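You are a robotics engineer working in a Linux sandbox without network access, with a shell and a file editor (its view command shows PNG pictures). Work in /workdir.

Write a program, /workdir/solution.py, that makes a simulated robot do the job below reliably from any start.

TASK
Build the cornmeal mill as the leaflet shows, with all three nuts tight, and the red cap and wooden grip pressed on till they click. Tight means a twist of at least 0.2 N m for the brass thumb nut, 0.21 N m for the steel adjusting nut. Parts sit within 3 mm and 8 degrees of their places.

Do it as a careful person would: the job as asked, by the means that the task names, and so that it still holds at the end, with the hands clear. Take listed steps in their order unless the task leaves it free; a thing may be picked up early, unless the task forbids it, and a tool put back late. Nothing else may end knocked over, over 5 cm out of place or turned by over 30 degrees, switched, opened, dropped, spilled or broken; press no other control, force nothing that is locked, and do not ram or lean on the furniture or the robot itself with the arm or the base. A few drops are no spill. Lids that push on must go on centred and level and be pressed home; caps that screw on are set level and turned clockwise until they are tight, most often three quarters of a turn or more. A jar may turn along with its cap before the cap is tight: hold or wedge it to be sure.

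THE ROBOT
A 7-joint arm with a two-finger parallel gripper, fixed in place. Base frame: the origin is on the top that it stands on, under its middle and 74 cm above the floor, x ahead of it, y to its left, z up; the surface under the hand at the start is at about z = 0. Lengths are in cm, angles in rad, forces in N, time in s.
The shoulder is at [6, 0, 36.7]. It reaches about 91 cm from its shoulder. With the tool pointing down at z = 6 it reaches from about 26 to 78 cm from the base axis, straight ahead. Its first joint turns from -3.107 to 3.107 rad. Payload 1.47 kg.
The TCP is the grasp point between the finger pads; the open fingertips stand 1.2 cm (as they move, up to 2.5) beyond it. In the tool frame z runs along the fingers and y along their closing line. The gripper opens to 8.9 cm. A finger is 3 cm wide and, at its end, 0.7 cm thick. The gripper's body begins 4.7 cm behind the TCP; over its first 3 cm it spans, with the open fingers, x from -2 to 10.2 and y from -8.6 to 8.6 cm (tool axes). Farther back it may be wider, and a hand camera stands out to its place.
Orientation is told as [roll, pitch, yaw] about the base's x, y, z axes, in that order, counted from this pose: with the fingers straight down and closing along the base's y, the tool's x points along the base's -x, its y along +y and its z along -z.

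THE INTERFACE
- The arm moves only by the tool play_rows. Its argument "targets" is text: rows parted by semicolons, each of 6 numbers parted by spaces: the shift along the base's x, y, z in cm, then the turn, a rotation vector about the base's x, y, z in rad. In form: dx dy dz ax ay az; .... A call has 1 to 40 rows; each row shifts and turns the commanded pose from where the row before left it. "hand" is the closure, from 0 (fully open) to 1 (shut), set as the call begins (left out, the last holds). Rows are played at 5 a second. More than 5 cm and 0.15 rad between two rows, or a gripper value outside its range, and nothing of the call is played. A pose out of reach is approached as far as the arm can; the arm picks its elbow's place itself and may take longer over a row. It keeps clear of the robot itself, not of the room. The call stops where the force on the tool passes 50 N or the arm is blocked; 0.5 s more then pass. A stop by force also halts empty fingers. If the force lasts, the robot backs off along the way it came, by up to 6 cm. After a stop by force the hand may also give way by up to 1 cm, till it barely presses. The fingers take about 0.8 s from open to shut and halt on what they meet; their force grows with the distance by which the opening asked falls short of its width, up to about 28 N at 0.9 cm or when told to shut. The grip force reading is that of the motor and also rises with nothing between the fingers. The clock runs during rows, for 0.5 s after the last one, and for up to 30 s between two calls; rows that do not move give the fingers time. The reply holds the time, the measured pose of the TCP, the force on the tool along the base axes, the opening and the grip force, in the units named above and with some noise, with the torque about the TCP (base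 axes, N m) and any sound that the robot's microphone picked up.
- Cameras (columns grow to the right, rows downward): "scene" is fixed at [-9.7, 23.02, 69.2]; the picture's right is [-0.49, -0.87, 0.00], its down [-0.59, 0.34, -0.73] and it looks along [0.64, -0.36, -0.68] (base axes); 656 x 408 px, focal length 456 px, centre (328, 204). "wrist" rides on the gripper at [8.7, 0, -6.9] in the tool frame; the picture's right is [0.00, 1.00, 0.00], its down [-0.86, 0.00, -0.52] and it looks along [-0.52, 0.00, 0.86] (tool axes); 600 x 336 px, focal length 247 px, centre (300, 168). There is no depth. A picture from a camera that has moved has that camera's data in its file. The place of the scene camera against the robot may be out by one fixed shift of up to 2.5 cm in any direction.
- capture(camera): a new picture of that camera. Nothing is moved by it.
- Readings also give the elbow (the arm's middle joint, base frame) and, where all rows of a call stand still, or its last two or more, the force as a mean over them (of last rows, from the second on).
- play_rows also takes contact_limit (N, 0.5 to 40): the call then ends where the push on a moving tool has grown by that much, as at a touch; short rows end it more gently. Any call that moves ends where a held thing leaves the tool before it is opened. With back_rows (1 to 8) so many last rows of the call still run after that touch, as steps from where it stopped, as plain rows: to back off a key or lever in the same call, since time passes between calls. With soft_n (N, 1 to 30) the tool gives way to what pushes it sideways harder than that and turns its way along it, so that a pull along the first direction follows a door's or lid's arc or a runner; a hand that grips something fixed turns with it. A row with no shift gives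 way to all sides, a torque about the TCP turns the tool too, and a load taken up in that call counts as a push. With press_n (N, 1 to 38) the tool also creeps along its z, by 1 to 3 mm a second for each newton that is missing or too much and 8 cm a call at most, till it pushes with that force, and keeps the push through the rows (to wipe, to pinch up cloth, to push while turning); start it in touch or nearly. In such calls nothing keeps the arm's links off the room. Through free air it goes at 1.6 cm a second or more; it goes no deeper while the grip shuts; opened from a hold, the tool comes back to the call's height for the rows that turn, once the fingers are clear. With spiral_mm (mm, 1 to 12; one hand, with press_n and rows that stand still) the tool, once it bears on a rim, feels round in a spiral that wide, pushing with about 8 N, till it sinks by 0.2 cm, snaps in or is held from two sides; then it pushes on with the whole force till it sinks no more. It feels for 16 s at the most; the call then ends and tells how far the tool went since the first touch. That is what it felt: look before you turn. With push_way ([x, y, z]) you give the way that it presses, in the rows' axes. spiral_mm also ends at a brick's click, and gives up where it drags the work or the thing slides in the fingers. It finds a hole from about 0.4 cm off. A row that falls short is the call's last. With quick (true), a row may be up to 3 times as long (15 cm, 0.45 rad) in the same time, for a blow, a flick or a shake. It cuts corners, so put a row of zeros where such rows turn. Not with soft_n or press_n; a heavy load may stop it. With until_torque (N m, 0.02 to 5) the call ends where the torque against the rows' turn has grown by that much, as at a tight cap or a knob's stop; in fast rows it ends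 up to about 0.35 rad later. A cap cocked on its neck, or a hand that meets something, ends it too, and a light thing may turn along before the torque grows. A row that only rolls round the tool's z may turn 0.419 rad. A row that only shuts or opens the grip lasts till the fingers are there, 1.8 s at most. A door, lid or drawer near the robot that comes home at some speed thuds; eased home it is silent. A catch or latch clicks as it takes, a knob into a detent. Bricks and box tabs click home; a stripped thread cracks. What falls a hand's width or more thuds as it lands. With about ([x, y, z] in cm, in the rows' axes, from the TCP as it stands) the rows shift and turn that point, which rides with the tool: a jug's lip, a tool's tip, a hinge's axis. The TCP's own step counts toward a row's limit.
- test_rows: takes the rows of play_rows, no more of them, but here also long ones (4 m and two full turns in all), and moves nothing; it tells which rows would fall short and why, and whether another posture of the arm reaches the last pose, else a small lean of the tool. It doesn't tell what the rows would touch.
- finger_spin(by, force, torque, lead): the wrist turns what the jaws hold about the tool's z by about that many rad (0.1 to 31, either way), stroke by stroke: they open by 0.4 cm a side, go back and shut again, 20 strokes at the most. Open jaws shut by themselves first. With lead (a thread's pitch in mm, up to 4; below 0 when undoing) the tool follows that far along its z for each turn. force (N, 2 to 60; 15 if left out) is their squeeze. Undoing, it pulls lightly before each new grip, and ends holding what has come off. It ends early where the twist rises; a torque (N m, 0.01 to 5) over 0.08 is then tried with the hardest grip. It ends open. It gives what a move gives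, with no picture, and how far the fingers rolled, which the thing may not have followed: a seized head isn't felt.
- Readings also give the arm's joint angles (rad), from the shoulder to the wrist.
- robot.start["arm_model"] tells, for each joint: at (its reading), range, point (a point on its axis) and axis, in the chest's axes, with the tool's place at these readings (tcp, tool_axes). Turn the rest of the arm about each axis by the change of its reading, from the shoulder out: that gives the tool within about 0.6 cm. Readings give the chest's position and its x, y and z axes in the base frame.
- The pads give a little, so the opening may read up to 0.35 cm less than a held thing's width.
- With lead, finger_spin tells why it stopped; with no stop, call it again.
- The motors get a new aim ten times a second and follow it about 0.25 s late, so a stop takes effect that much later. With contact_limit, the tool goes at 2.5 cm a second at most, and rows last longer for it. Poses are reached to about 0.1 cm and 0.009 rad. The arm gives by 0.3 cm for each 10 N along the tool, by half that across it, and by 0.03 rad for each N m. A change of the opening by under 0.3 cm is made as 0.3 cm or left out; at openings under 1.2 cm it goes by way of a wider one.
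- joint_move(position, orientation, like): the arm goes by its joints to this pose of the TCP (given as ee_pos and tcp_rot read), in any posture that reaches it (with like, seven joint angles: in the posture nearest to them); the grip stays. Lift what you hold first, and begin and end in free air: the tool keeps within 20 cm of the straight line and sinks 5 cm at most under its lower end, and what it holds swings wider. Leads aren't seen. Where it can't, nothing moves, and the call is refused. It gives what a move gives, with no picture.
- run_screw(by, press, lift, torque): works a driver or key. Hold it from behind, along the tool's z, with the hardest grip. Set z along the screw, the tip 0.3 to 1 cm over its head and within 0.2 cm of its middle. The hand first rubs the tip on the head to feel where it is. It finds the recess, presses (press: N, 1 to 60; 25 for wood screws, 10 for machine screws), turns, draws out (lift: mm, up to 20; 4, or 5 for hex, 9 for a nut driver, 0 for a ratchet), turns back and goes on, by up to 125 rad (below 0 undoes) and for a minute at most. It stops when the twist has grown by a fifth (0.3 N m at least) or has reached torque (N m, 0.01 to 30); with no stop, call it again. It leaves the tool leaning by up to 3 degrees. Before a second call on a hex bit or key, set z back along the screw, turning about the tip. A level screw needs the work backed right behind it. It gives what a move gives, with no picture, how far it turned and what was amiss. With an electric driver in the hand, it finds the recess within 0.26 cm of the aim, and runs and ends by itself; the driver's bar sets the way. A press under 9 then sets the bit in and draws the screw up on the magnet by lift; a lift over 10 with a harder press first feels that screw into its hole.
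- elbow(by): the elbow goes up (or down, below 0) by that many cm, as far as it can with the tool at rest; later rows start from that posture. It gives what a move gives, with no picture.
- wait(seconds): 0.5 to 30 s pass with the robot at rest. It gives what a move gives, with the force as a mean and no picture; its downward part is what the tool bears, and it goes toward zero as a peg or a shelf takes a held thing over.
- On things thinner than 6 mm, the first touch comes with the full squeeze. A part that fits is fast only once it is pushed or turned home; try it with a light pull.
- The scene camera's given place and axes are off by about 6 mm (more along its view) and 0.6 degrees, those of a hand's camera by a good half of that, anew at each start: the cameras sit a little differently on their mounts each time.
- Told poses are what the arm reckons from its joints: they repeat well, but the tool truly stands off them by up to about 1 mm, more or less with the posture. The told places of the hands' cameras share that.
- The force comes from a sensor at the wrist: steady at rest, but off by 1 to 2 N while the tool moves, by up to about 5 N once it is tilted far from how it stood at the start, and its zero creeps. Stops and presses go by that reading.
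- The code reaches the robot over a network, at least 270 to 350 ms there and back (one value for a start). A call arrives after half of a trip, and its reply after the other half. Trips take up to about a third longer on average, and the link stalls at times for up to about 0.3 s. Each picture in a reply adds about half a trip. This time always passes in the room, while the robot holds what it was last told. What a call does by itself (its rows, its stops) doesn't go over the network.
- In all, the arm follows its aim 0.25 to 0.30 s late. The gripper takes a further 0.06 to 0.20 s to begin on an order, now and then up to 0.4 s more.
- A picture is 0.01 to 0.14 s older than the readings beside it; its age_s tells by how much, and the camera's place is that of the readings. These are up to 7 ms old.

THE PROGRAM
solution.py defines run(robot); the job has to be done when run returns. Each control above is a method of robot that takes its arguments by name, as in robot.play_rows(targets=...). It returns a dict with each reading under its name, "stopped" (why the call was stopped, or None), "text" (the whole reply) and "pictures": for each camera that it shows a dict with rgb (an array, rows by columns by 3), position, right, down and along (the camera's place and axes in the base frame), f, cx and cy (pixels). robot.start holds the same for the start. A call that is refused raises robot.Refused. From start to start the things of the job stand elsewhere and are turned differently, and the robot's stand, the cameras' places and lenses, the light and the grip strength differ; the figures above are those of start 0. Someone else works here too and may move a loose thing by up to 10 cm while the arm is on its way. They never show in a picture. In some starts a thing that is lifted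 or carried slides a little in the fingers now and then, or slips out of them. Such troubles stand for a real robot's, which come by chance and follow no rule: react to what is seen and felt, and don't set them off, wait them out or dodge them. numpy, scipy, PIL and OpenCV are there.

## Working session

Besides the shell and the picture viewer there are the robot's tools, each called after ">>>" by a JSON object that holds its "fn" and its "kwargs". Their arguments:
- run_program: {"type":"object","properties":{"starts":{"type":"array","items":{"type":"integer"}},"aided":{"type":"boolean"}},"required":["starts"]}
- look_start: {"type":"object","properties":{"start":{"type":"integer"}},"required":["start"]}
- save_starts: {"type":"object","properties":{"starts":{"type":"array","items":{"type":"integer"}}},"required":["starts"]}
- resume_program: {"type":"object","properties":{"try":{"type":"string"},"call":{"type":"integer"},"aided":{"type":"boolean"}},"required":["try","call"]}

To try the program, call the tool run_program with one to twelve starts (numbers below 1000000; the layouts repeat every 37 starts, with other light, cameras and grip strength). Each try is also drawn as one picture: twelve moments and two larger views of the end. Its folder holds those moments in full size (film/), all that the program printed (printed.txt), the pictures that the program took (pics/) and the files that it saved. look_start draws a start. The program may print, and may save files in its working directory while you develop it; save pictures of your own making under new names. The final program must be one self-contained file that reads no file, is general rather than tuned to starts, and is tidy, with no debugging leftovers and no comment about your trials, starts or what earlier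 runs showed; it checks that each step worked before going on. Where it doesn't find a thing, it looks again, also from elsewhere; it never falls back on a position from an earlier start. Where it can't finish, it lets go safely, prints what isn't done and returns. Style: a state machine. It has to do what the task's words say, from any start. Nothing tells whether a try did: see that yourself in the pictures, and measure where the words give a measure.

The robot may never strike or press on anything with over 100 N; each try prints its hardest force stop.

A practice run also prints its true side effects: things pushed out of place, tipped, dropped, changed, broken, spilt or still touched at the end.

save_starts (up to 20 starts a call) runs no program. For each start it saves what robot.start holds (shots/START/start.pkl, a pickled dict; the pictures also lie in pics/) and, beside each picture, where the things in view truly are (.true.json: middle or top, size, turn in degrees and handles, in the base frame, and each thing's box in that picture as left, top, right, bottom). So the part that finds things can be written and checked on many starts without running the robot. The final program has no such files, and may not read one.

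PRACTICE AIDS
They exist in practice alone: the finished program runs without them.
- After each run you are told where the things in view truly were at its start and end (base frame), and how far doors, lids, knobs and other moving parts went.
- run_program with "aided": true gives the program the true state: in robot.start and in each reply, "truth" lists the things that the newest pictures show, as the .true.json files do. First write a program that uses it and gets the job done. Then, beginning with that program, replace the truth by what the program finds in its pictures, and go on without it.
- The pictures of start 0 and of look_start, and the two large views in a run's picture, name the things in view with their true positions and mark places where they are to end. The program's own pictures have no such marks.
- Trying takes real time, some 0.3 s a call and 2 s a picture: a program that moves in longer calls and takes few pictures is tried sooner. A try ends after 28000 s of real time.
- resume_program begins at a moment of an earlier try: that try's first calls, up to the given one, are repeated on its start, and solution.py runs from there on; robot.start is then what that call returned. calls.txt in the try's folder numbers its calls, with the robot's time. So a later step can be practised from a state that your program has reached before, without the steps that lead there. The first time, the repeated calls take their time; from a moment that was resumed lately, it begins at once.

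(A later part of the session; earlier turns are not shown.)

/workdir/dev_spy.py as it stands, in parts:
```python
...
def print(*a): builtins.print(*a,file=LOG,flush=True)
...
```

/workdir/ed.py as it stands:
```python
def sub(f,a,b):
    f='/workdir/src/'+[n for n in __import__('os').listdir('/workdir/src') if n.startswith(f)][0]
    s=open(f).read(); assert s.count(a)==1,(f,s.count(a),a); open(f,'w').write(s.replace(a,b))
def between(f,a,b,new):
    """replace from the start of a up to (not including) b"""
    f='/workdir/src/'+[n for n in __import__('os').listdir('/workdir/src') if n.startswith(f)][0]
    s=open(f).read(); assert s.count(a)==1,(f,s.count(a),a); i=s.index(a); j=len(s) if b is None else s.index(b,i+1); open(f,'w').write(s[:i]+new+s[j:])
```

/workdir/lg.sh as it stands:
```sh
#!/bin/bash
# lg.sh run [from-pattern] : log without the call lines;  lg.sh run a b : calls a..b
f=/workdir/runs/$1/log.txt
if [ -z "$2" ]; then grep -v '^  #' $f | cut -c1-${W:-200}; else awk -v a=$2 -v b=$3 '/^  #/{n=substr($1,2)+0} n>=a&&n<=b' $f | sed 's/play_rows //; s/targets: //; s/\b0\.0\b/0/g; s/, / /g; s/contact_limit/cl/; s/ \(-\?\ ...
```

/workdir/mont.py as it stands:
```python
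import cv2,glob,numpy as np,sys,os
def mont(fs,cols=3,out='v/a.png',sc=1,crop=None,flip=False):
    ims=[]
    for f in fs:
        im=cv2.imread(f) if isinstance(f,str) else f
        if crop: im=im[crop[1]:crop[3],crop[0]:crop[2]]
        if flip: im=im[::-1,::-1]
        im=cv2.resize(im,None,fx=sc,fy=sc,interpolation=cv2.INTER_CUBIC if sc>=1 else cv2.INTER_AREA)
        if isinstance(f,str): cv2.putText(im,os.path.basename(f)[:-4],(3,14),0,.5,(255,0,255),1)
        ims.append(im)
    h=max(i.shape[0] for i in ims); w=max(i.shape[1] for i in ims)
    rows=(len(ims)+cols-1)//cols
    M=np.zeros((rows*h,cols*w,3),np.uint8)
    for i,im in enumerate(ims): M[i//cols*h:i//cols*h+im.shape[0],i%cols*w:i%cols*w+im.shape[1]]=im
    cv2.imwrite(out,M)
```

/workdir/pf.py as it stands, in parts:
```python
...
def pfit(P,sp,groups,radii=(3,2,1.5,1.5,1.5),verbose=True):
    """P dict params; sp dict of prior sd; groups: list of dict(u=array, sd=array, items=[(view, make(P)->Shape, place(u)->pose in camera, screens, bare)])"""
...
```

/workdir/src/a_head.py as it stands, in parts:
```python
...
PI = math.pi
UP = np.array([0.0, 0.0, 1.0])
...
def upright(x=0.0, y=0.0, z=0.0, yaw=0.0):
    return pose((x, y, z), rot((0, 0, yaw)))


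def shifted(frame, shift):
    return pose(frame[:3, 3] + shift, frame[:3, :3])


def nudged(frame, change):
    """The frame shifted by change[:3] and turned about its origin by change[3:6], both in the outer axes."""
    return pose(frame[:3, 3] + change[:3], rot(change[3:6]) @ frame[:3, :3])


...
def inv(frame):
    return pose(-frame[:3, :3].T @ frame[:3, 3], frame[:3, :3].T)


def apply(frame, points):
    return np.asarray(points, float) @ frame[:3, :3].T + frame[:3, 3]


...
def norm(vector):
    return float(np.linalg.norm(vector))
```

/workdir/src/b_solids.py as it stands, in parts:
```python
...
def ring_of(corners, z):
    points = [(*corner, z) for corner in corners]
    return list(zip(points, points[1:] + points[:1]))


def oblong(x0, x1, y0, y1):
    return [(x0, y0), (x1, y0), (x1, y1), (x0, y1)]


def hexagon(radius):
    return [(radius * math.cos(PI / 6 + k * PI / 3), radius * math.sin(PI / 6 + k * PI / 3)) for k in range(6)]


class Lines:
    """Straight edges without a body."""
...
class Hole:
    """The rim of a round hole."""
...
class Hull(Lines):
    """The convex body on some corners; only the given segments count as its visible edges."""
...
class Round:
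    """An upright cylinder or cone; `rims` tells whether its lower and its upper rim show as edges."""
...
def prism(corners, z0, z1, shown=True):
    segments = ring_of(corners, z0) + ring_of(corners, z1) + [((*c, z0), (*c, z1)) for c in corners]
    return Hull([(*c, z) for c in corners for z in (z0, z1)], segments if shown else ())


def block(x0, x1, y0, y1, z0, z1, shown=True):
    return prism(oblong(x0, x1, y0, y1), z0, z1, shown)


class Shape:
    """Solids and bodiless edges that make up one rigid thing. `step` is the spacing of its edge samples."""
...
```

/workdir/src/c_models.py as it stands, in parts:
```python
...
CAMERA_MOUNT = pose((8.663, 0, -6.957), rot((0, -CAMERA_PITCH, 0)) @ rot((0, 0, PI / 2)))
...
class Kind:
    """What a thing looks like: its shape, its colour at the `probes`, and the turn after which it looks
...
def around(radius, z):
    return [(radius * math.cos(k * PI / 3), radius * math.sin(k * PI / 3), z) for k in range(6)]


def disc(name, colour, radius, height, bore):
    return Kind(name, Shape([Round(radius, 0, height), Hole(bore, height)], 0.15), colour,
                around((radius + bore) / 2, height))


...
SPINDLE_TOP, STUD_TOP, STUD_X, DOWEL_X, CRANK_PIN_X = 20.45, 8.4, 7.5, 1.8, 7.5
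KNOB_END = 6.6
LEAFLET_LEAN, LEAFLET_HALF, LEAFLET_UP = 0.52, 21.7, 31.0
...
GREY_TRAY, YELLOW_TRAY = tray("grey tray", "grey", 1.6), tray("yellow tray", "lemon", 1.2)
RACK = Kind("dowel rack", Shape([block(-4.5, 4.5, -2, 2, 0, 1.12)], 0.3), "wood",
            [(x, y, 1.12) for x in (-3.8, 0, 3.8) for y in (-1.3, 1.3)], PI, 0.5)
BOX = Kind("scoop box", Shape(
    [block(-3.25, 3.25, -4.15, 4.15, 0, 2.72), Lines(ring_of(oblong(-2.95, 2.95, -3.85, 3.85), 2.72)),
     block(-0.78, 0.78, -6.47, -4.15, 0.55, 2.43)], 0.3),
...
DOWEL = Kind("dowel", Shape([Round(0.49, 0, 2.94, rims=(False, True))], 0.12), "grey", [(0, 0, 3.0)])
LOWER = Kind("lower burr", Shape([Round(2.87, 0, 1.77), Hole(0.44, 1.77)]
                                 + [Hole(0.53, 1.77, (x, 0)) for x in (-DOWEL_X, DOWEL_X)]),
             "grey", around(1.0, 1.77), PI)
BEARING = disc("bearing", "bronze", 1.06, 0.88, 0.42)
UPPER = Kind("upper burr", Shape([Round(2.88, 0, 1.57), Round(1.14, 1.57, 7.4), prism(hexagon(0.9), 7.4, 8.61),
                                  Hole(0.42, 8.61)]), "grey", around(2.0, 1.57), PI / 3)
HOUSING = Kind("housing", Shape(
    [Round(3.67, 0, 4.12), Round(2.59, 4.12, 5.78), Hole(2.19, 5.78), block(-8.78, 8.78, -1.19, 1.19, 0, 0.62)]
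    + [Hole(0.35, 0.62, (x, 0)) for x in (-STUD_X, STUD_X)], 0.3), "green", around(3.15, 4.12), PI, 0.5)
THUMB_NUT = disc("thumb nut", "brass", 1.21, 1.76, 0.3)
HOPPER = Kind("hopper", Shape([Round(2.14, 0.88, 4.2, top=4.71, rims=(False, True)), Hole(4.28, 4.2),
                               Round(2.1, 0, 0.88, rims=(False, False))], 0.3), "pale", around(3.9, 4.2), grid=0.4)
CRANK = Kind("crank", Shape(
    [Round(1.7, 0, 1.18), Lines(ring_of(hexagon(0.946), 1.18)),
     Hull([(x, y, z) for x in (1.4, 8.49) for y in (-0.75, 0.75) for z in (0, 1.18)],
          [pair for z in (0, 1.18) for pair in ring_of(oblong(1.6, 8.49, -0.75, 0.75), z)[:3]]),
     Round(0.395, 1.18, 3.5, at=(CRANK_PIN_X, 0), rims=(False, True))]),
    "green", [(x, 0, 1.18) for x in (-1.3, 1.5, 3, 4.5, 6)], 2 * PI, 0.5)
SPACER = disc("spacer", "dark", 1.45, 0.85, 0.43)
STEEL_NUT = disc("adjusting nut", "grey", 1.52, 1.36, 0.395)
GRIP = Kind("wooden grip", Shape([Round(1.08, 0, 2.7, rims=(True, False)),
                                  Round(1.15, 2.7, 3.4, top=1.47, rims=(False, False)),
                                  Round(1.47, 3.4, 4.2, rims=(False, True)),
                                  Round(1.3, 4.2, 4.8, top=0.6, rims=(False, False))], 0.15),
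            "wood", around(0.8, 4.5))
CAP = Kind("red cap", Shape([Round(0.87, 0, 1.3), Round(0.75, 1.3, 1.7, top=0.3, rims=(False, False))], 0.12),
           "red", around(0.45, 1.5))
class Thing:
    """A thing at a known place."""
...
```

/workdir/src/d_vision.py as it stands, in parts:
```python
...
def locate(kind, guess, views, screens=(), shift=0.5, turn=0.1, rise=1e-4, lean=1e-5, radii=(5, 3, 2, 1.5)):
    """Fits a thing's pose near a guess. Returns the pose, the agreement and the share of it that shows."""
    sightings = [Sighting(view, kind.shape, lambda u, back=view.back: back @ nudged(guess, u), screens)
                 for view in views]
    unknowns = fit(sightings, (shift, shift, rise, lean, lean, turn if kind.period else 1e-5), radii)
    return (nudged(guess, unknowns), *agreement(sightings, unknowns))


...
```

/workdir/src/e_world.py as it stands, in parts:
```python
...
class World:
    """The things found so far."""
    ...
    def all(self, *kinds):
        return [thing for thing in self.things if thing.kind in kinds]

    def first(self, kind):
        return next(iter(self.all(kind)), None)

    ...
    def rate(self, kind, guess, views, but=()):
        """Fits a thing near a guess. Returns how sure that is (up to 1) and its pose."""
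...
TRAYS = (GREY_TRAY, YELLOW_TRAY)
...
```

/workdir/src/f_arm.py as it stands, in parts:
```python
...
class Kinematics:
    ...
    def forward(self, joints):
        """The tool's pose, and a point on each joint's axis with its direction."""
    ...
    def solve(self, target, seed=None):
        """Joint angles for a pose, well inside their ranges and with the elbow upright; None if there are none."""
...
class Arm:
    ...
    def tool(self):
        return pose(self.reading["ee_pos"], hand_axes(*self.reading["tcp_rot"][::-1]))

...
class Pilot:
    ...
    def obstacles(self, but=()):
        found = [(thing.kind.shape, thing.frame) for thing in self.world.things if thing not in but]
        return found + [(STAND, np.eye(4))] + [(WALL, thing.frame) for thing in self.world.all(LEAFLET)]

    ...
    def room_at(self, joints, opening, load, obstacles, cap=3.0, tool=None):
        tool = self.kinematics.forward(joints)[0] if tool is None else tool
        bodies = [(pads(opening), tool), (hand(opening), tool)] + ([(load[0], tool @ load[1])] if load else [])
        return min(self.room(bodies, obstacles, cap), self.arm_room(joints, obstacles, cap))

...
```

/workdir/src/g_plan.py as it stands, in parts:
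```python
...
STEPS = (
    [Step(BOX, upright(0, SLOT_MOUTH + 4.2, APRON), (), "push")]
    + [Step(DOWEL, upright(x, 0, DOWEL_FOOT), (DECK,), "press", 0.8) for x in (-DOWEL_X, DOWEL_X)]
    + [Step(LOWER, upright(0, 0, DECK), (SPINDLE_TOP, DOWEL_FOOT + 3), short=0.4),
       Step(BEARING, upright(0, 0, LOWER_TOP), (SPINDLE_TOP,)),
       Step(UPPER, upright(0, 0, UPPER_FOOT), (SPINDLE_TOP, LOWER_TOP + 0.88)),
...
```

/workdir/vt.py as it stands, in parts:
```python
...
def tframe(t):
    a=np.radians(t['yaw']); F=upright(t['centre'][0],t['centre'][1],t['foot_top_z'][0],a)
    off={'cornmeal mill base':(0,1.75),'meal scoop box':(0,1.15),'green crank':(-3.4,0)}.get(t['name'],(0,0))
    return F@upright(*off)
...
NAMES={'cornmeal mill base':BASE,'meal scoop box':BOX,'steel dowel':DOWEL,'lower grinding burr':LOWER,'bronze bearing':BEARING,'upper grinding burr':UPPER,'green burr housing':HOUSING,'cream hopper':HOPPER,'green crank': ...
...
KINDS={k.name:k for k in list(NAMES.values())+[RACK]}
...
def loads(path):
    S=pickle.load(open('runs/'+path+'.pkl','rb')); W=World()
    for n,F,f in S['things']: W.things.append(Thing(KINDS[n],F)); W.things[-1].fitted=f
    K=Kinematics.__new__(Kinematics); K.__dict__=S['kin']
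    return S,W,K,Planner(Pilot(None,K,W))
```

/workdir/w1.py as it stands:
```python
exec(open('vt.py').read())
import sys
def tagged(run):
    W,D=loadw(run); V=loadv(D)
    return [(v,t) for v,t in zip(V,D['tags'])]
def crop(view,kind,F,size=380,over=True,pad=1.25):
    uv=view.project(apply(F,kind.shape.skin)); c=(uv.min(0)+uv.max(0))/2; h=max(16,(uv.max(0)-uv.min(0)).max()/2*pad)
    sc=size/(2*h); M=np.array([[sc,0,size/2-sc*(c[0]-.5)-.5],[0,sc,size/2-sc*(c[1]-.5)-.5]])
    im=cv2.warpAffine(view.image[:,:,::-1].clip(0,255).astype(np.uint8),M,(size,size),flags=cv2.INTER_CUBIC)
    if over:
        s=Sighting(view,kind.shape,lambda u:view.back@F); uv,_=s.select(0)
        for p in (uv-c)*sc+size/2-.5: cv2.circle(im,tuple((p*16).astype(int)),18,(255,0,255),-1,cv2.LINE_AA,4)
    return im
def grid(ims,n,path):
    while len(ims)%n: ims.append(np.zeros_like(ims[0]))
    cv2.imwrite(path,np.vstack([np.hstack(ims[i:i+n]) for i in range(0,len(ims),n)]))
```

```bash
cd /workdir && ./lg.sh 032_start4 | tr '\n' ';' | cut -c1-900; python3 - <<'EOF'
exec(open('/workdir/w1.py').read())
T=tagged('032_start4'); ims=[]
for k in (THUMB_NUT,STEEL_NUT,SPACER,BEARING,UPPER,DOWEL,GRIP,CAP,CRANK):
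    L=[(v,t) for v,t in T if t['state']=='shape:'+k.name]
    if not L: continue
    F=locate(k,L[0][1]['frame'],[v for v,t in L])[0]
    L.sort(key=lambda e:-e[0].camera[2,2])
    for v,t in L[:2 if k in (THUMB_NUT,UPPER,CRANK) else 1]: ims.append(crop(v,k,F,330,pad=1.15))
grid(ims,4,'v/a.png')
EOF
```

```text
thumb nut 0 16 -0.3;thumb nut -1.2 16 -0.55;thumb nut 0.6 16 -0.3;adjusting nut -0.6 16 -0.3;spacer 0 16 -0.3;spacer -1.2 14 -0.6;spacer 2.2 15 0.3;bearing 2.2 16 -0.3;upper burr 0 13 -0.2;upper burr 1.2 12 -0.65;upper burr -1.2 12 -0.65;dowel 1.2 13 -0.2;dowel -1.2 16 -0.3;dowel 2.2 14 -0.6;wooden grip 1.2 15 0.3;wooden grip 2.2 16 -0.3;wooden grip -2.2 16 -0.55;red cap 1.2 13 -0.2;red cap -1.2 16 -0.3;red cap -2.2 14 -0.4;crank 0 15 0.3;crank 2.2 16 -0.3;crank -2.2 16 -0.3;cpu 5;
```

View /workdir/v/a.png

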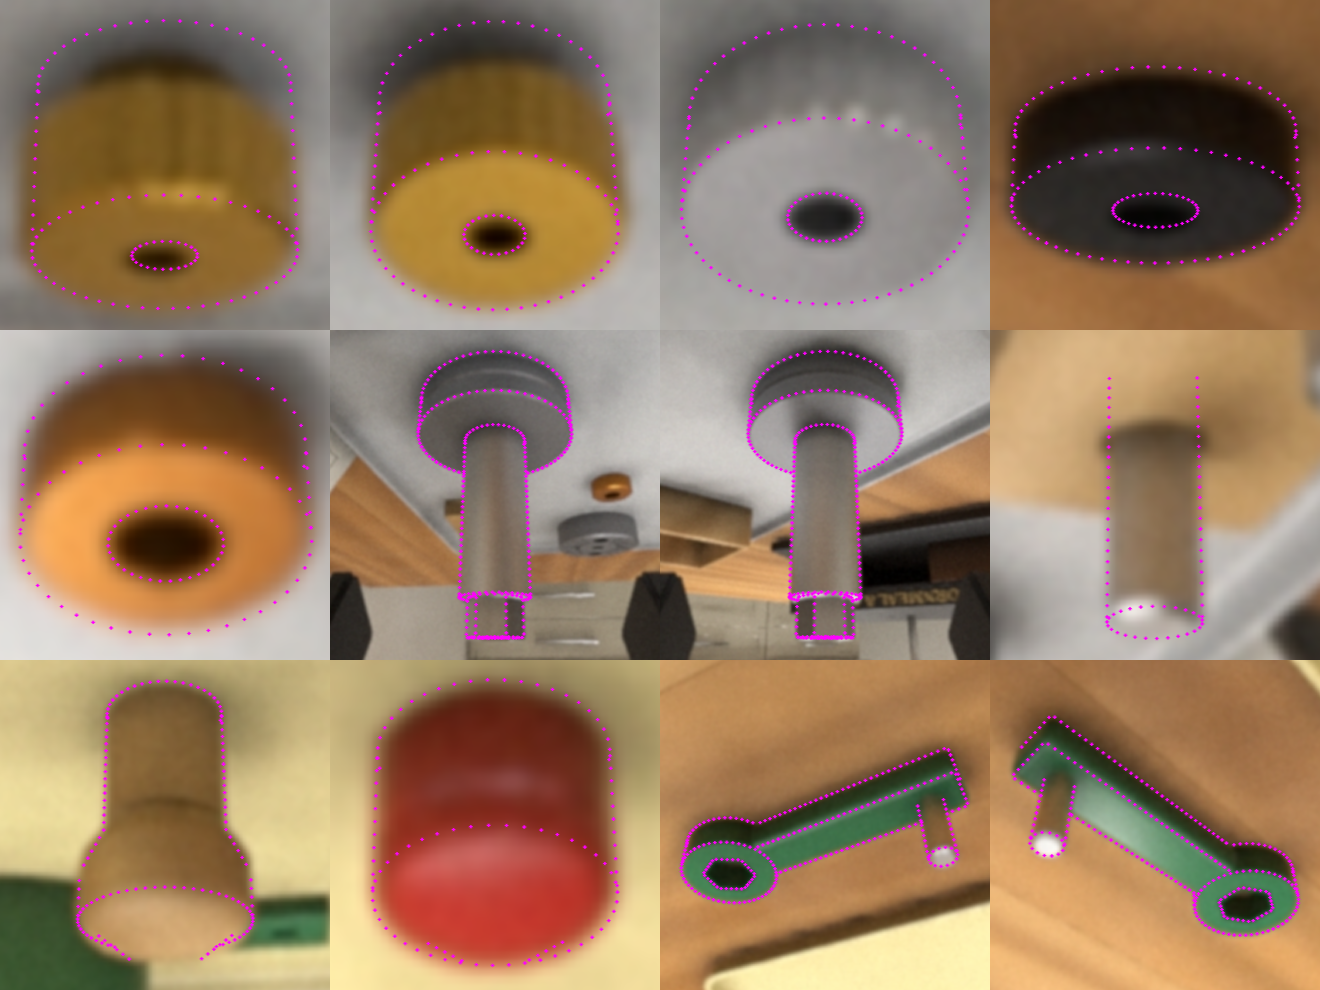

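```bash
cd /workdir && export OMP_NUM_THREADS=1 OPENBLAS_NUM_THREADS=1; cat > u3.py <<'EOF'
exec(open('pf.py').read()); exec(open('w1.py').read().split('\n',1)[1])
R={r:tagged(r) for r in ('032_start4','031_start4','031_start1','031_start5','031_start0')}
def groups(k,mk):
    G=[]
    def add(L):
        F=L[0][1]['frame']; F=locate(k,F,[v for v,t in L])[0]
        scr=[Thing(KINDS[n],f) for n,f,_ in L[0][1]['things'] if KINDS[n] not in TRAYS and norm(f[:3,3]-F[:3,3])>1]
        G.append(dict(u=np.zeros(6),sd=np.array((.3,.3,.02,1e-5,1e-5,.1 if k.period else 1e-5)),items=[(v,mk,lambda u,v=v,F=F:v.back@nudged(F,u),scr,False) for v,t in L]))
    L=[(v,t) for v,t in R['032_start4'] if t['state']=='shape:'+k.name]
    if L: add(L)
    for r in list(R)[1:]:
        T=R[r]
        for i,(v,t) in enumerate(T):
            if t['state']=='approach' and STEPS[t['done']].kind is k:
                add([(v,t)])
                if i+1<len(T) and T[i+1][1]['state']=='grasp': add([T[i+1]])
    return G
def go(k,P,mk,**sp): print(k.name,end=': '); return pfit(P,sp,groups(k,mk),radii=(4,3,2,1.5,1.5))
go(THUMB_NUT,dict(rn=.85,zn=.6,r=1.27,h=1.76,b=.3),lambda p:Shape([Round(p['rn'],0,p['zn'],rims=(True,False)),Round(p['r'],p['zn'],p['h']),Hole(p['b'],p['h'])],.15))
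dk=lambda p:Shape([Round(p['r'],p['z'],p['h']),Hole(p['b'],p['h'])],.15)
go(STEEL_NUT,dict(r=1.52,h=1.36,b=.395,z=.02),dk,z=0); go(SPACER,dict(r=1.45,h=.85,b=.43,z=.02),dk,z=0); go(BEARING,dict(r=1.06,h=.88,b=.42,z=.02),dk,z=0)
go(GRIP,dict(r0=1.08,z1=2.7,r1=1.1,z2=3.4,r=1.47,z3=4.45,rt=1.25,h=4.75),lambda p:Shape([Round(p['r0'],0,p['z1'],rims=(True,False)),Round(p['r1'],p['z1'],p['z2'],top=p['r'],rims=(False,False)),Round(p['r'],p['z2'],p['z3'],rims=(False,False)),Round(p['r'],p['z3'],p['h'],top=p['rt'],rims=(False,True))],.15))
go(GRIP,dict(r0=1.08,z1=2.7,r1=1.1,z2=3.4,r=1.47,h=4.65),lambda p:Shape([Round(p['r0'],0,p['z1'],rims=(True,False)),Round(p['r1'],p['z1'],p['z2'],top=p['r'],rims=(False,False)),Round(p['r'],p['z2'],p['h'],rims=(False,True))],.15))
go(CAP,dict(r=.87,h=1.55,rt=.85),lambda p:Shape([Round(p['r'],0,p['h'],top=p['rt'])],.12))
go(DOWEL,dict(r=.49,h=2.94),lambda p:Shape([Round(p['r'],.85,p['h'],rims=(False,True))],.12))
go(UPPER,dict(rd=2.88,hd=1.57,rs=1.14,zs=7.4,x=.93,h=8.61,b=.42),lambda p:Shape([Round(p['rd'],0,p['hd']),Round(p['rs'],p['hd'],p['zs']),prism(hexagon(p['x']),p['zs'],p['h']),Hole(p['b'],p['h'])]))
go(CRANK,dict(r=1.7,h=1.18,x=.946,e=8.49,w=.75,pr=.395,ph=3.5,px=7.5,ha=1.18),lambda p:Shape([Round(p['r'],0,p['h']),Lines(ring_of(hexagon(p['x']),p['h'])),Hull([(x,y,z) for x in (1.4,p['e']) for y in (-p['w'],p['w']) for z in (0,p['ha'])],[q for z in (0,p['ha']) for q in ring_of(oblong(1.6,p['e'],-p['w'],p['w']),z)[:3]]),Round(p['pr'],p['ha'],p['ph'],at=(p['px'],0),rims=(False,True))]))
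go(LOWER,dict(r=2.87,h=1.77,b=.44,d=.53),lambda p:Shape([Round(p['r'],0,p['h']),Hole(p['b'],p['h'])]+[Hole(p['d'],p['h'],(x,0)) for x in (-1.8,1.8)]))
go(HOUSING,dict(r=3.67,h=4.12,rn=2.59,hn=5.78,b=2.19,e=8.78,w=1.19,t=.62),lambda p:Shape([Round(p['r'],0,p['h']),Round(p['rn'],p['h'],p['hn']),Hole(p['b'],p['hn']),block(-p['e'],p['e'],-p['w'],p['w'],0,p['t'])]+[Hole(.35,p['t'],(x,0)) for x in (-7.5,7.5)],.3))
go(HOPPER,dict(r0=2.14,h=4.2,r=4.71,b=4.28),lambda p:Shape([Round(p['r0'],.88,p['h'],top=p['r'],rims=(False,True)),Hole(p['b'],p['h']),Round(2.1,0,.88,rims=(False,False))],.3))
EOF
python3 u3.py 2>&1 | sed 's/(0\.0[0-9]*)//g'
```

```text
thumb nut: rn=0.730 zn=0.618 r=1.214 h=1.815 b=0.273 | rms 0.345 n 1902
adjusting nut: r=1.514 h=1.424 b=0.378 | rms 0.261 n 955
spacer: r=1.454 h=0.862 b=0.420 | rms 0.397 n 904
bearing: r=1.094 h=0.746 b=0.439 | rms 0.297 n 933
wooden grip: r0=1.075 z1=2.629(0.195) r1=1.254 z2=3.164 r=1.487 z3=4.199 rt=1.440 h=4.271 | rms 0.326 n 837
wooden grip: r0=1.074 z1=2.630(0.194) r1=1.251 z2=3.119 r=1.468 h=4.241 | rms 0.316 n 812
red cap: r=0.849 h=1.319 rt=0.845 | rms 0.319 n 420
dowel: r=0.493 h=2.925 | rms 0.401 n 951
upper burr: rd=2.831 hd=1.614 rs=1.141 zs=7.412 x=0.938 h=8.621 b=0.436 | rms 0.38 n 2599
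crank: r=1.697 h=1.157 x=0.942 e=8.509 w=0.768 pr=0.402 ph=3.486 px=7.500 ha=1.082 | rms 0.365 n 1618
lower burr: r=2.811 h=1.839 b=0.444 d=0.533 | rms 0.299 n 1417
housing: r=3.687 h=4.120 rn=2.591 hn=5.920 b=2.195 e=8.771 w=1.210 t=0.712 | rms 0.24 n 2232
hopper: r0=2.158 h=4.177 r=4.734 b=4.269 | rms 0.318 n 577
```

```bash
cd /workdir && W=330 ./lg.sh 031_start1 524 537 | sed 's/F \[.*\] o/o/' | cut -c1-210; W=400 ./lg.sh 031_start1 143 166 | sed 's/ M \[[^]]*\]//; s/stopped in row [0-9]*: //; s/the force on the tool changed.*got/touch/' | cut -c1-230 | head -24
```

```text
  #524 t1002.0 {(8 [0 0 -2.36]) cl: 5} -> [10.94 30.21 3.38] [0.004 .002 -1.571] o 3.76 0    
  #525 t1004.1 {(4 [0 0 0]) hand: 1.0} -> [10.93 30.19 3.36] [0.004 .002 -1.571] o 2.59 27.9    || nut[10.9 30.0 1.3] y0 t0 z0.4
  #526 t1005.6 wait {seconds: .5} -> [10.93 30.19 3.36] [0.004 .002 -1.571] o 2.59 27.5    
  #527 capture
measure [ .077 -.228  .022  .   ] (0.41210161761113 .9921259842519685)
held [-0.027  .005 -.042] [ .002 -.001 -.002]
  #528 t1008.2 {(5 [0 0 2.5])} -> [10.93 30.2 5.86] [0.004 .002 -1.571] o 2.59 28.1    || nut[10.9 30.0 3.8] y0 t0 z2.9
== aim thumb nut
saved 528 cpu 52
  #529 t1011.1 {(8 [0.092 .012 21.02 .002 -.003 -.001])} -> [10.97 30.12 26.92] [0.004 .002 -1.571] o 2.59 27.2    || nut[11.0 30.0 24.9] y0 t0 z23.9
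  #530 t1012.6 joint_move {like: [1.0 -.1 .01 2.26 -0 .98 -.44]} -> [28.61 36.4 29.16] [0.005 -.002 -1.683] o 2.59 28.3 [0.993 -.096 .024 2.255 -.003 .983 -.44]   || nut[28.6 36.2 27.1] y-6 t0 z26.2
  #531 t1015.1 joint_move {like: [0.62 .3 -0 1.83 -0 1.01 -.72]} -> [50.28 31.84 26.84] [0.002 .003 -1.803] o 2.59 28.7 [0.637 .302 -.014 1.829 .007 1.009 -.719]   || nut[50.2 31.7 24.8] y-13 t0 z23.8
  #532 t1017.9 {(5 [0.026 .018 -13.979])} -> [50.46 31.74 12.81] [0 .003 -1.805] o 2.59 27.8    || nut[50.4 31.5 10.7] y-13 t0 z9.8
  #533 t1019.3 wait {seconds: .5} -> [50.45 31.75 12.82] [0 .004 -1.803] o 2.59 27.5    || nut[50.4 31.6 10.7] y-13 t0 z9.8
  #534 capture
track [-0.109  .002 -.157  .002  .006  .   ] (0.4322782482978271 1.0) (-0.05784412037906954 .9921259842519685)
base .8 [ .003 -.019  .003] [ .     .001 -.005]
  #535 t1021.1 {(1 [0.01 -.061 -.002 0 0 -.005])} -> [50.55 31.66 12.89] [0.002 .003 -1.805] o 2.59 27.8    || nut[50.5 31.5 10.8] y-13 t0 z9.9
== insert thumb nut
saved 535 cpu 53
  #536 t1022.6 {(3 [0 0 -1.2]) cl: 5} -> [50.55 31.69 11.62] [0 .003 -1.805] o 2.59 27.8    || nut[50.5 31.5 9.5] y-13 t0 z8.6
  #537 t1025.2 {(11 [0 0 -.8]) cl: 3.5} -> [50.55 31.69 11.38] [0.002 .003 -1.805] o 2.59 27.7  stopped in row 8: the force on the tool changed by as much as was asked; the commanded pose now lies on the row's 
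lowered True 1.53 [0.06 .02] [-0.3 -.1  . ]
== screw thumb nut
saved 537 cpu 53
  #143 capture
check .66 .24 [ .029  .181 -.001] .30625644528937257
== choose dowel
saved 143 cpu 28
== approach dowel
  #144 t280.0 {(4 [0 0 0]) hand: .7865168539325843} -> [40.09 31.39 18.17] [0 .119 -3.109] F [0 -.6 -1.1] o 1.89 0    
  #145 t281.6 {(3 [0.008 -.041 7.475 -.001 .002 0])} -> [40.08 31.4 25.73] [-0.002 .12 -3.108] F [0 -.2 -1.3] o 1.89 0    
  #146 t283.8 joint_move {like: [1.34 .43 0 1.64 .01 1.47 .03]} -> [16.6 47.12 25.52] [0.002 -.405 -1.827] F [-0.1 -.9 -1.2] o 1.89 0 [1.312 .442 .038 1.632 -.003 1.471 .037]   
  #147 t285.6 {(5 [0 0 -15.0])} -> [16.64 47.08 10.53] [0 -.401 -1.829] F [0 -.6 -.9] o 1.89 .1    
  #148 t287.0 wait {seconds: .5} -> [16.63 47.04 10.54] [0 -.4 -1.829] F [0.2 -.8 -1.2] o 1.89 .1    
  #149 capture
confirm dowel .33 [-0.267 -.224  .   ] -4.8405723873656825e-14
== choose dowel
saved 149 cpu 29
== seek dowel
  #150 t289.7 {(4 [0 0 0]) hand: 1.0} -> [16.62 47.04 10.53] [0 -.4 -1.829] F [0.2 -1.0 -1.1] o 0 23.1    
  #151 t291.1 {(2 [-0.086 -.001 5.892 -0 0 .003])} -> [16.58 47.01 16.53] [0 -.398 -1.829] F [-0.1 -.8 -1.1] o 0 23.3    
  #152 t293.8 joint_move {like: [1.35 -.22 0 2.93 -0 -.07 0]} -> [14.49 37.72 20.56] [-0.005 .499 -1.794] F [0 -.9 -1.2] o 0 22.3 [1.37 -.218 -.002 2.927 .079 -.065 -.061]   
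  #153 t295.3 wait {seconds: .5} -> [14.49 37.73 20.58] [-0.005 .497 -1.794] F [-0.1 -.5 -1.1] o 0 22.4    
  #154 capture
== choose dowel
saved 154 cpu 29
== approach dowel
  #155 t298.9 {(4 [0 0 0]) hand: .7865168539325843} -> [14.49 37.72 20.57] [-0.002 .504 -1.792] F [0 -.4 -1.0] o 1.89 .1    
```

```bash
cd /workdir && export OMP_NUM_THREADS=1; python3 - <<'EOF'
exec(open('vt.py').read())
S,W,K,P=loads('031_start4/st_772'); p=P.pilot
th=W.things[S['thing']]; held=S['held']; poses=S['plan'][1]; g=S['plan'][0]
print(g['frame'].round(2),[f[:3,3] for f in poses],S['joints'])
over=shifted(poses[0],UP); tool=over@inv(held); goal=K.solve(tool); print(goal)
obs=p.obstacles((th,)); load=(th.kind.shape,held)
print([p.room_at(j,2.9,load,obs) for j in (S['joints'],goal)])
back = np.cross(tool[:3, 1], UP); back *= np.sign(back @ (tool[:3, 3] - apply(tool, CAMERA_MOUNT[:3, 3]))) / norm(back)
for d in (0,1,2,3):
    g2=K.solve(shifted(tool,d*back)); print(d,g2,p.room_at(g2,2.9,load,obs))
for h in range(0,40,3):
    a=K.forward(S['joints'])[0]; z=a[2,3]+h
    print(h,K.solve(shifted(a,h*UP),S['joints']),K.solve(shifted(tool,(z-tool[2,3])*UP+3*back),goal) if z>tool[2,3] else '')
EOF
```

```text
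[[ 0.87  0.5   0.    0.  ]
 [ 0.5  -0.87  0.    0.  ]
 [ 0.    0.   -1.    4.87]
 [ 0.    0.    0.    1.  ]] [array([49.126, 23.311, 19.55 ]), array([49.126, 23.311, 16.75 ])] [ 0.494  1.306 -0.007  0.686  0.007  1.145 -0.037]
[ 0.496  0.149 -0.     2.081 -0.001  0.909  0.115]
[2.8807050081500236, 1.4879044569568087]
0 [ 0.496  0.149 -0.     2.081 -0.001  0.909  0.115] 1.4879044569568087
1 [ 0.499  0.118 -0.     2.121 -0.001  0.901  0.117] 1.4842872124438644
2 [ 0.501  0.088 -0.     2.159 -0.001  0.893  0.12 ] 1.4807090918147008
3 [ 0.504  0.057 -0.     2.197 -0.001  0.885  0.123] 1.5294024384577631
0 [ 0.494  1.306 -0.007  0.686  0.007  1.145 -0.037] 
3 [ 0.493  1.244 -0.005  0.714  0.004  1.179 -0.036] 
6 [ 0.493  1.197 -0.005  0.715  0.004  1.225 -0.036] 
9 [ 0.493  1.168 -0.004  0.681  0.003  1.287 -0.036] 
12 [ 0.493  1.16  -0.004  0.611  0.003  1.366 -0.036] 
15 None 
18 None [ 0.501  0.052  0.002  2.192 -0.002  0.896  0.123]
21 None [ 0.501  0.011  0.002  2.147 -0.001  0.981  0.122]
24 None [ 0.501 -0.021  0.002  2.095 -0.001  1.066  0.122]
27 None [ 0.501 -0.045  0.002  2.034 -0.001  1.151  0.122]
30 None [ 0.501 -0.06   0.002  1.964 -0.001  1.236  0.122]
33 None [ 0.501 -0.067  0.002  1.886 -0.001  1.321  0.122]
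36 None [ 0.501 -0.065  0.002  1.799 -0.001  1.406  0.122]
39 None [ 0.501 -0.055  0.002  1.701 -0.001  1.493  0.122]
```

```bash
cd /workdir && export OMP_NUM_THREADS=1 OPENBLAS_NUM_THREADS=1
cat > e1.py <<'EOF'
exec(open('ed.py').read())
between('c','RACK = Kind','BOX = Kind','''RACK = Kind("dowel rack", Shape([block(-4.5, 4.5, -2, 2, 0, 1.12)]
                                + [Hole(0.56, 1.12, (x, 0)) for x in (-RACK_X, RACK_X)], 0.3), "wood",
            [(x, y, 1.12) for x in (-3.8, 0, 3.8) for y in (-1.3, 1.3)], PI, 0.5)
''')
sub('c','KNOB_END = 6.6','KNOB_END, RACK_X, RACK_FLOOR = 6.6, 2.5, 0.3')
sub('c','Round(2.87, 0, 1.77), Hole(0.44, 1.77)','Round(2.84, 0, 1.79), Hole(0.44, 1.79)')
sub('c','Hole(0.53, 1.77, (x, 0))','Hole(0.53, 1.79, (x, 0))')
sub('c','around(1.0, 1.77)','around(1.0, 1.79)')
sub('c','1.06, 0.88, 0.42','1.08, 0.85, 0.43')
sub('c','[Round(2.88, 0, 1.57), Round(1.14, 1.57, 7.4), prism(hexagon(0.9), 7.4, 8.61),','[Round(2.85, 0, 1.6), Round(1.14, 1.6, 7.41), prism(hexagon(0.94), 7.41, 8.62),')
sub('c','Hole(0.42, 8.61)]), "grey", around(2.0, 1.57)','Hole(0.43, 8.62)]), "grey", around(2.0, 1.6)')
sub('c','Round(3.67, 0, 4.12), Round(2.59, 4.12, 5.78), Hole(2.19, 5.78), block(-8.78, 8.78, -1.19, 1.19, 0, 0.62)','Round(3.68, 0, 4.12), Round(2.59, 4.12, 5.82), Hole(2.19, 5.82), block(-8.78, 8.78, -1.2, 1.2, 0, 0.67)')
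sub('c','Hole(0.35, 0.62, (x, 0))','Hole(0.35, 0.67, (x, 0))')
sub('c','THUMB_NUT = disc("thumb nut", "brass", 1.21, 1.76, 0.3)','''THUMB_NUT = Kind("thumb nut", Shape([Round(0.75, 0, 0.62, rims=(True, False)), Round(1.23, 0.62, 1.8),
                                     Hole(0.28, 1.8)], 0.15), "brass", around(0.75, 1.8))''')
between('c','CRANK = Kind','SPACER = ','''CRANK = Kind("crank", Shape(
    [Round(1.7, 0, 1.17), Lines(ring_of(hexagon(0.945), 1.17)),
     Hull([(x, y, z) for x in (1.4, 8.5) for y in (-0.77, 0.77) for z in (0, 1.09)],
          [pair for z in (0, 1.09) for pair in ring_of(oblong(1.6, 8.5, -0.77, 0.77), z)[:3]]),
     Round(0.4, 1.09, 3.5, at=(CRANK_PIN_X, 0), rims=(False, True))]),
    "green", [(x, 0, 1.17) for x in (-1.3, 1.5, 3, 4.5, 6)], 2 * PI, 0.5)
''')
sub('c','1.52, 1.36, 0.395','1.52, 1.39, 0.38')
between('c','GRIP = Kind','CAP = Kind','''GRIP = Kind("wooden grip", Shape([Round(1.08, 0, 2.63, rims=(True, False)),
                                  Round(1.25, 2.63, 3.15, top=1.47, rims=(False, False)),
                                  Round(1.47, 3.15, 4.24, rims=(False, True)),
                                  Round(1.3, 4.24, 4.8, top=0.6, rims=(False, False))], 0.15),
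            "wood", around(0.8, 4.5))
''')
sub('c','Round(0.87, 0, 1.3), Round(0.75, 1.3, 1.7','Round(0.86, 0, 1.32), Round(0.75, 1.32, 1.7')
EOF
python3 e1.py; cat > u4.py <<'EOF'
exec(open('w1.py').read())
rng=np.random.default_rng(0); out={}
for r in ('031_start4','031_start1','031_start5','031_start0','031_start6'):
    T=tagged(r)
    for i,(v,t) in enumerate(T):
        if t['state']!='approach': continue
        k=STEPS[t['done']].kind; W=World(); W.things=[Thing(KINDS[n],f) for n,f,_ in t['things']]
        th=min(W.all(k),key=lambda x:norm(x.position-t['frame'][:3,3]))
        s,F=W.rate(k,th.frame,[v],(th,))
        G=min([tframe(x) for x in t['truth'] if NAMES.get(x['name']) is k],key=lambda G:norm(G[:2,3]-F[:2,3]))
        tool=v.tool; ax=np.cross(tool[:3,1],UP); ax/=norm(ax); e=(F-G)[:3,3]
        extra=''
        if k is DOWEL:
            rk=W.first(RACK); s2,R=W.rate(RACK,rk.frame,[v],(rk,)); p=min([apply(R,(x,0,.3)) for x in(-2.5,2.5)],key=lambda p:norm(p-F[:3,3])); extra=f'[rack {s2:.2f} {(p-G[:3,3])@ax:.2f} {(p-G[:3,3])@tool[:3,1]:.2f}]'
        fs=[]
        for _ in range(6):
            a=rng.uniform(0,7); g=shifted(th.frame,(k.shape.radius+rng.uniform(.5,3))*np.array([np.cos(a),np.sin(a),0])); fs.append(W.rate(k,g,[v],(th,))[0])
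        out.setdefault(k.name,[]).append(f"{s:.2f}/{max(fs):.2f}({e@ax:.2f} {e@tool[:3,1]:.2f}){extra}".replace('0.','.'))
for k,l in out.items(): print(k,' '.join(l))
EOF
python3 u4.py
```

```text
scoop box .53/.07(-.03 .01) .55/.10(.06 -.08) .56/.03(.05 -.02) .55/.09(-.05 .21) .55/.06(.04 .08)
dowel .55/.13(.06 .02)[rack .78 .11 .04] .41/.09(.04 .02)[rack .80 .15 -.00] .47/.10(-.00 .00)[rack .78 .09 .01] .33/.25(.22 -.00)[rack .81 .09 -.02] .41/.15(.24 .01)[rack .77 .10 -.01] .49/.22(-.00 .08)[rack .77 .12 .06] .49/.05(-.02 .04)[rack .81 .08 .07] .52/.22(.04 -.06)[rack .80 .14 -.08] .51/.11(-.01 -.03)[rack .74 .13 -.02] .51/.16(-.00 -.03)[rack .77 .12 -.04] .54/.02(-.00 .02)[rack .82 .11 .04]
lower burr .77/.05(-.00 -.09) .78/.11(.04 .02) .78/.07(-.06 .02) .81/.05(-.03 -.11) .78/.07(.01 .07)
bearing .87/.03(-.00 .08) .88/.02(-.01 -.01) .87/.04(-.04 .00) .88/.04(.04 .17)
upper burr .69/.05(.02 .08) .68/.12(.03 -.05) .70/.14(.09 .01)
housing .69/.06(.10 -.01) -.02/.06(2.51 -3.61) .69/.02(.00 .04) .77/.14(-.05 -.04)
thumb nut .79/.00(-.02 .06) .83/.07(.06 .06) .56/.02(.02 .04) .32/.08(-.00 .06) .38/.01(-.58 -.01) .32/.06(.02 .06) .39/.08(-.57 -.02) .32/.06(-.00 .03) .38/.05(-.60 -.03)
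hopper .65/.14(-.05 .07) .70/.16(.02 .10)
crank .72/.07(-.11 .08) .75/.10(.06 .02)
spacer .84/.03(.05 .03) .86/.04(.01 -.06)
adjusting nut .80/.03(.06 -.00) .66/.09(-.02 .01) .77/.11(.06 .07)
wooden grip .77/.08(-.02 -.00) .75/.09(-.03 .03)
red cap .84/.06(-.02 .01)
```

```bash
cd /workdir && export OMP_NUM_THREADS=1 OPENBLAS_NUM_THREADS=1; cat > u5.py <<'EOF'
exec(open('u3.py').read().split('go(THUMB')[0])
G=[]
for r in ('032_start4','031_start4','031_start1','031_start5','031_start0'):
    T=R[r]
    for v,t in T:
        if t['state']=='shape:dowel' or t['state']=='approach' and STEPS[t['done']].kind is DOWEL:
            th=[Thing(KINDS[n],f) for n,f,_ in t['things']]; rk=[x for x in th if x.kind is RACK][0]
            d=[tframe(x)[:3,3] for x in T[0][1]['truth']+t['truth'] if 'dowel' in x['name'] and x['foot_top_z'][0]<1]
            G.append((r,v,rk,[x for x in th if x is not rk and x.kind not in TRAYS]))
mk=lambda p:Shape([block(-p['x'],p['x'],-p['y'],p['y'],p['z0'],p['h'])]+[Hole(p['r'],p['h'],(x,0)) for x in (-p['d'],p['d'])],.3)
GG=[]
for r in dict.fromkeys(g[0][-1] for g in G):
    L=[g for g in G if g[0][-1]==r]; F=L[0][2].frame
    extra=[(v,[Thing(KINDS[n],f) for n,f,_ in L and R['031_start'+r][-1][1]['things'] if n=='upper burr']) for v,t in R['031_start'+r] if t['state']=='survey']
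    GG.append(dict(u=np.zeros(6),sd=np.array((.3,.3,.01,1e-5,1e-5,.1)),items=[(v,mk,lambda u,v=v,F=F:v.back@nudged(F,u),scr,False) for _,v,_,scr in L]+[(v,mk,lambda u,v=v,F=F:v.back@nudged(F,u),L[0][3],False) for v,_ in extra]))
pfit(dict(x=4.5,y=2,z0=0.01,h=1.12,r=.56,d=2.5),dict(z0=0),GG,radii=(4,3,2,1.5,1.5))
T=R['031_start1']; ims=[]
L=[(v,t) for v,t in T if t['done']==8 and t['state'] in('approach','grasp')]
for v,t in (L[0],L[-1]):
    G=min([tframe(x) for x in t['truth'] if NAMES.get(x['name']) is THUMB_NUT],key=lambda G:norm(G[:2,3]-t['frame'][:2,3])); ims.append(crop(v,THUMB_NUT,G,330,pad=2))
L=[(v,t) for v,t in T if t['done']==1 and t['state'] in('grasp','aim')]
for v,t in L: ims.append(crop(v,DOWEL,t['frame'] if t['state']=='grasp' else v.tool@t['held'],330,pad=1.5))
grid(ims,4,'v/a.png')
EOF
python3 u5.py
```

```text
x=4.474(0.003) y=1.983(0.002) h=1.201(0.005) r=0.570(0.004) d=2.499(0.005) | rms 0.327 n 7484
```

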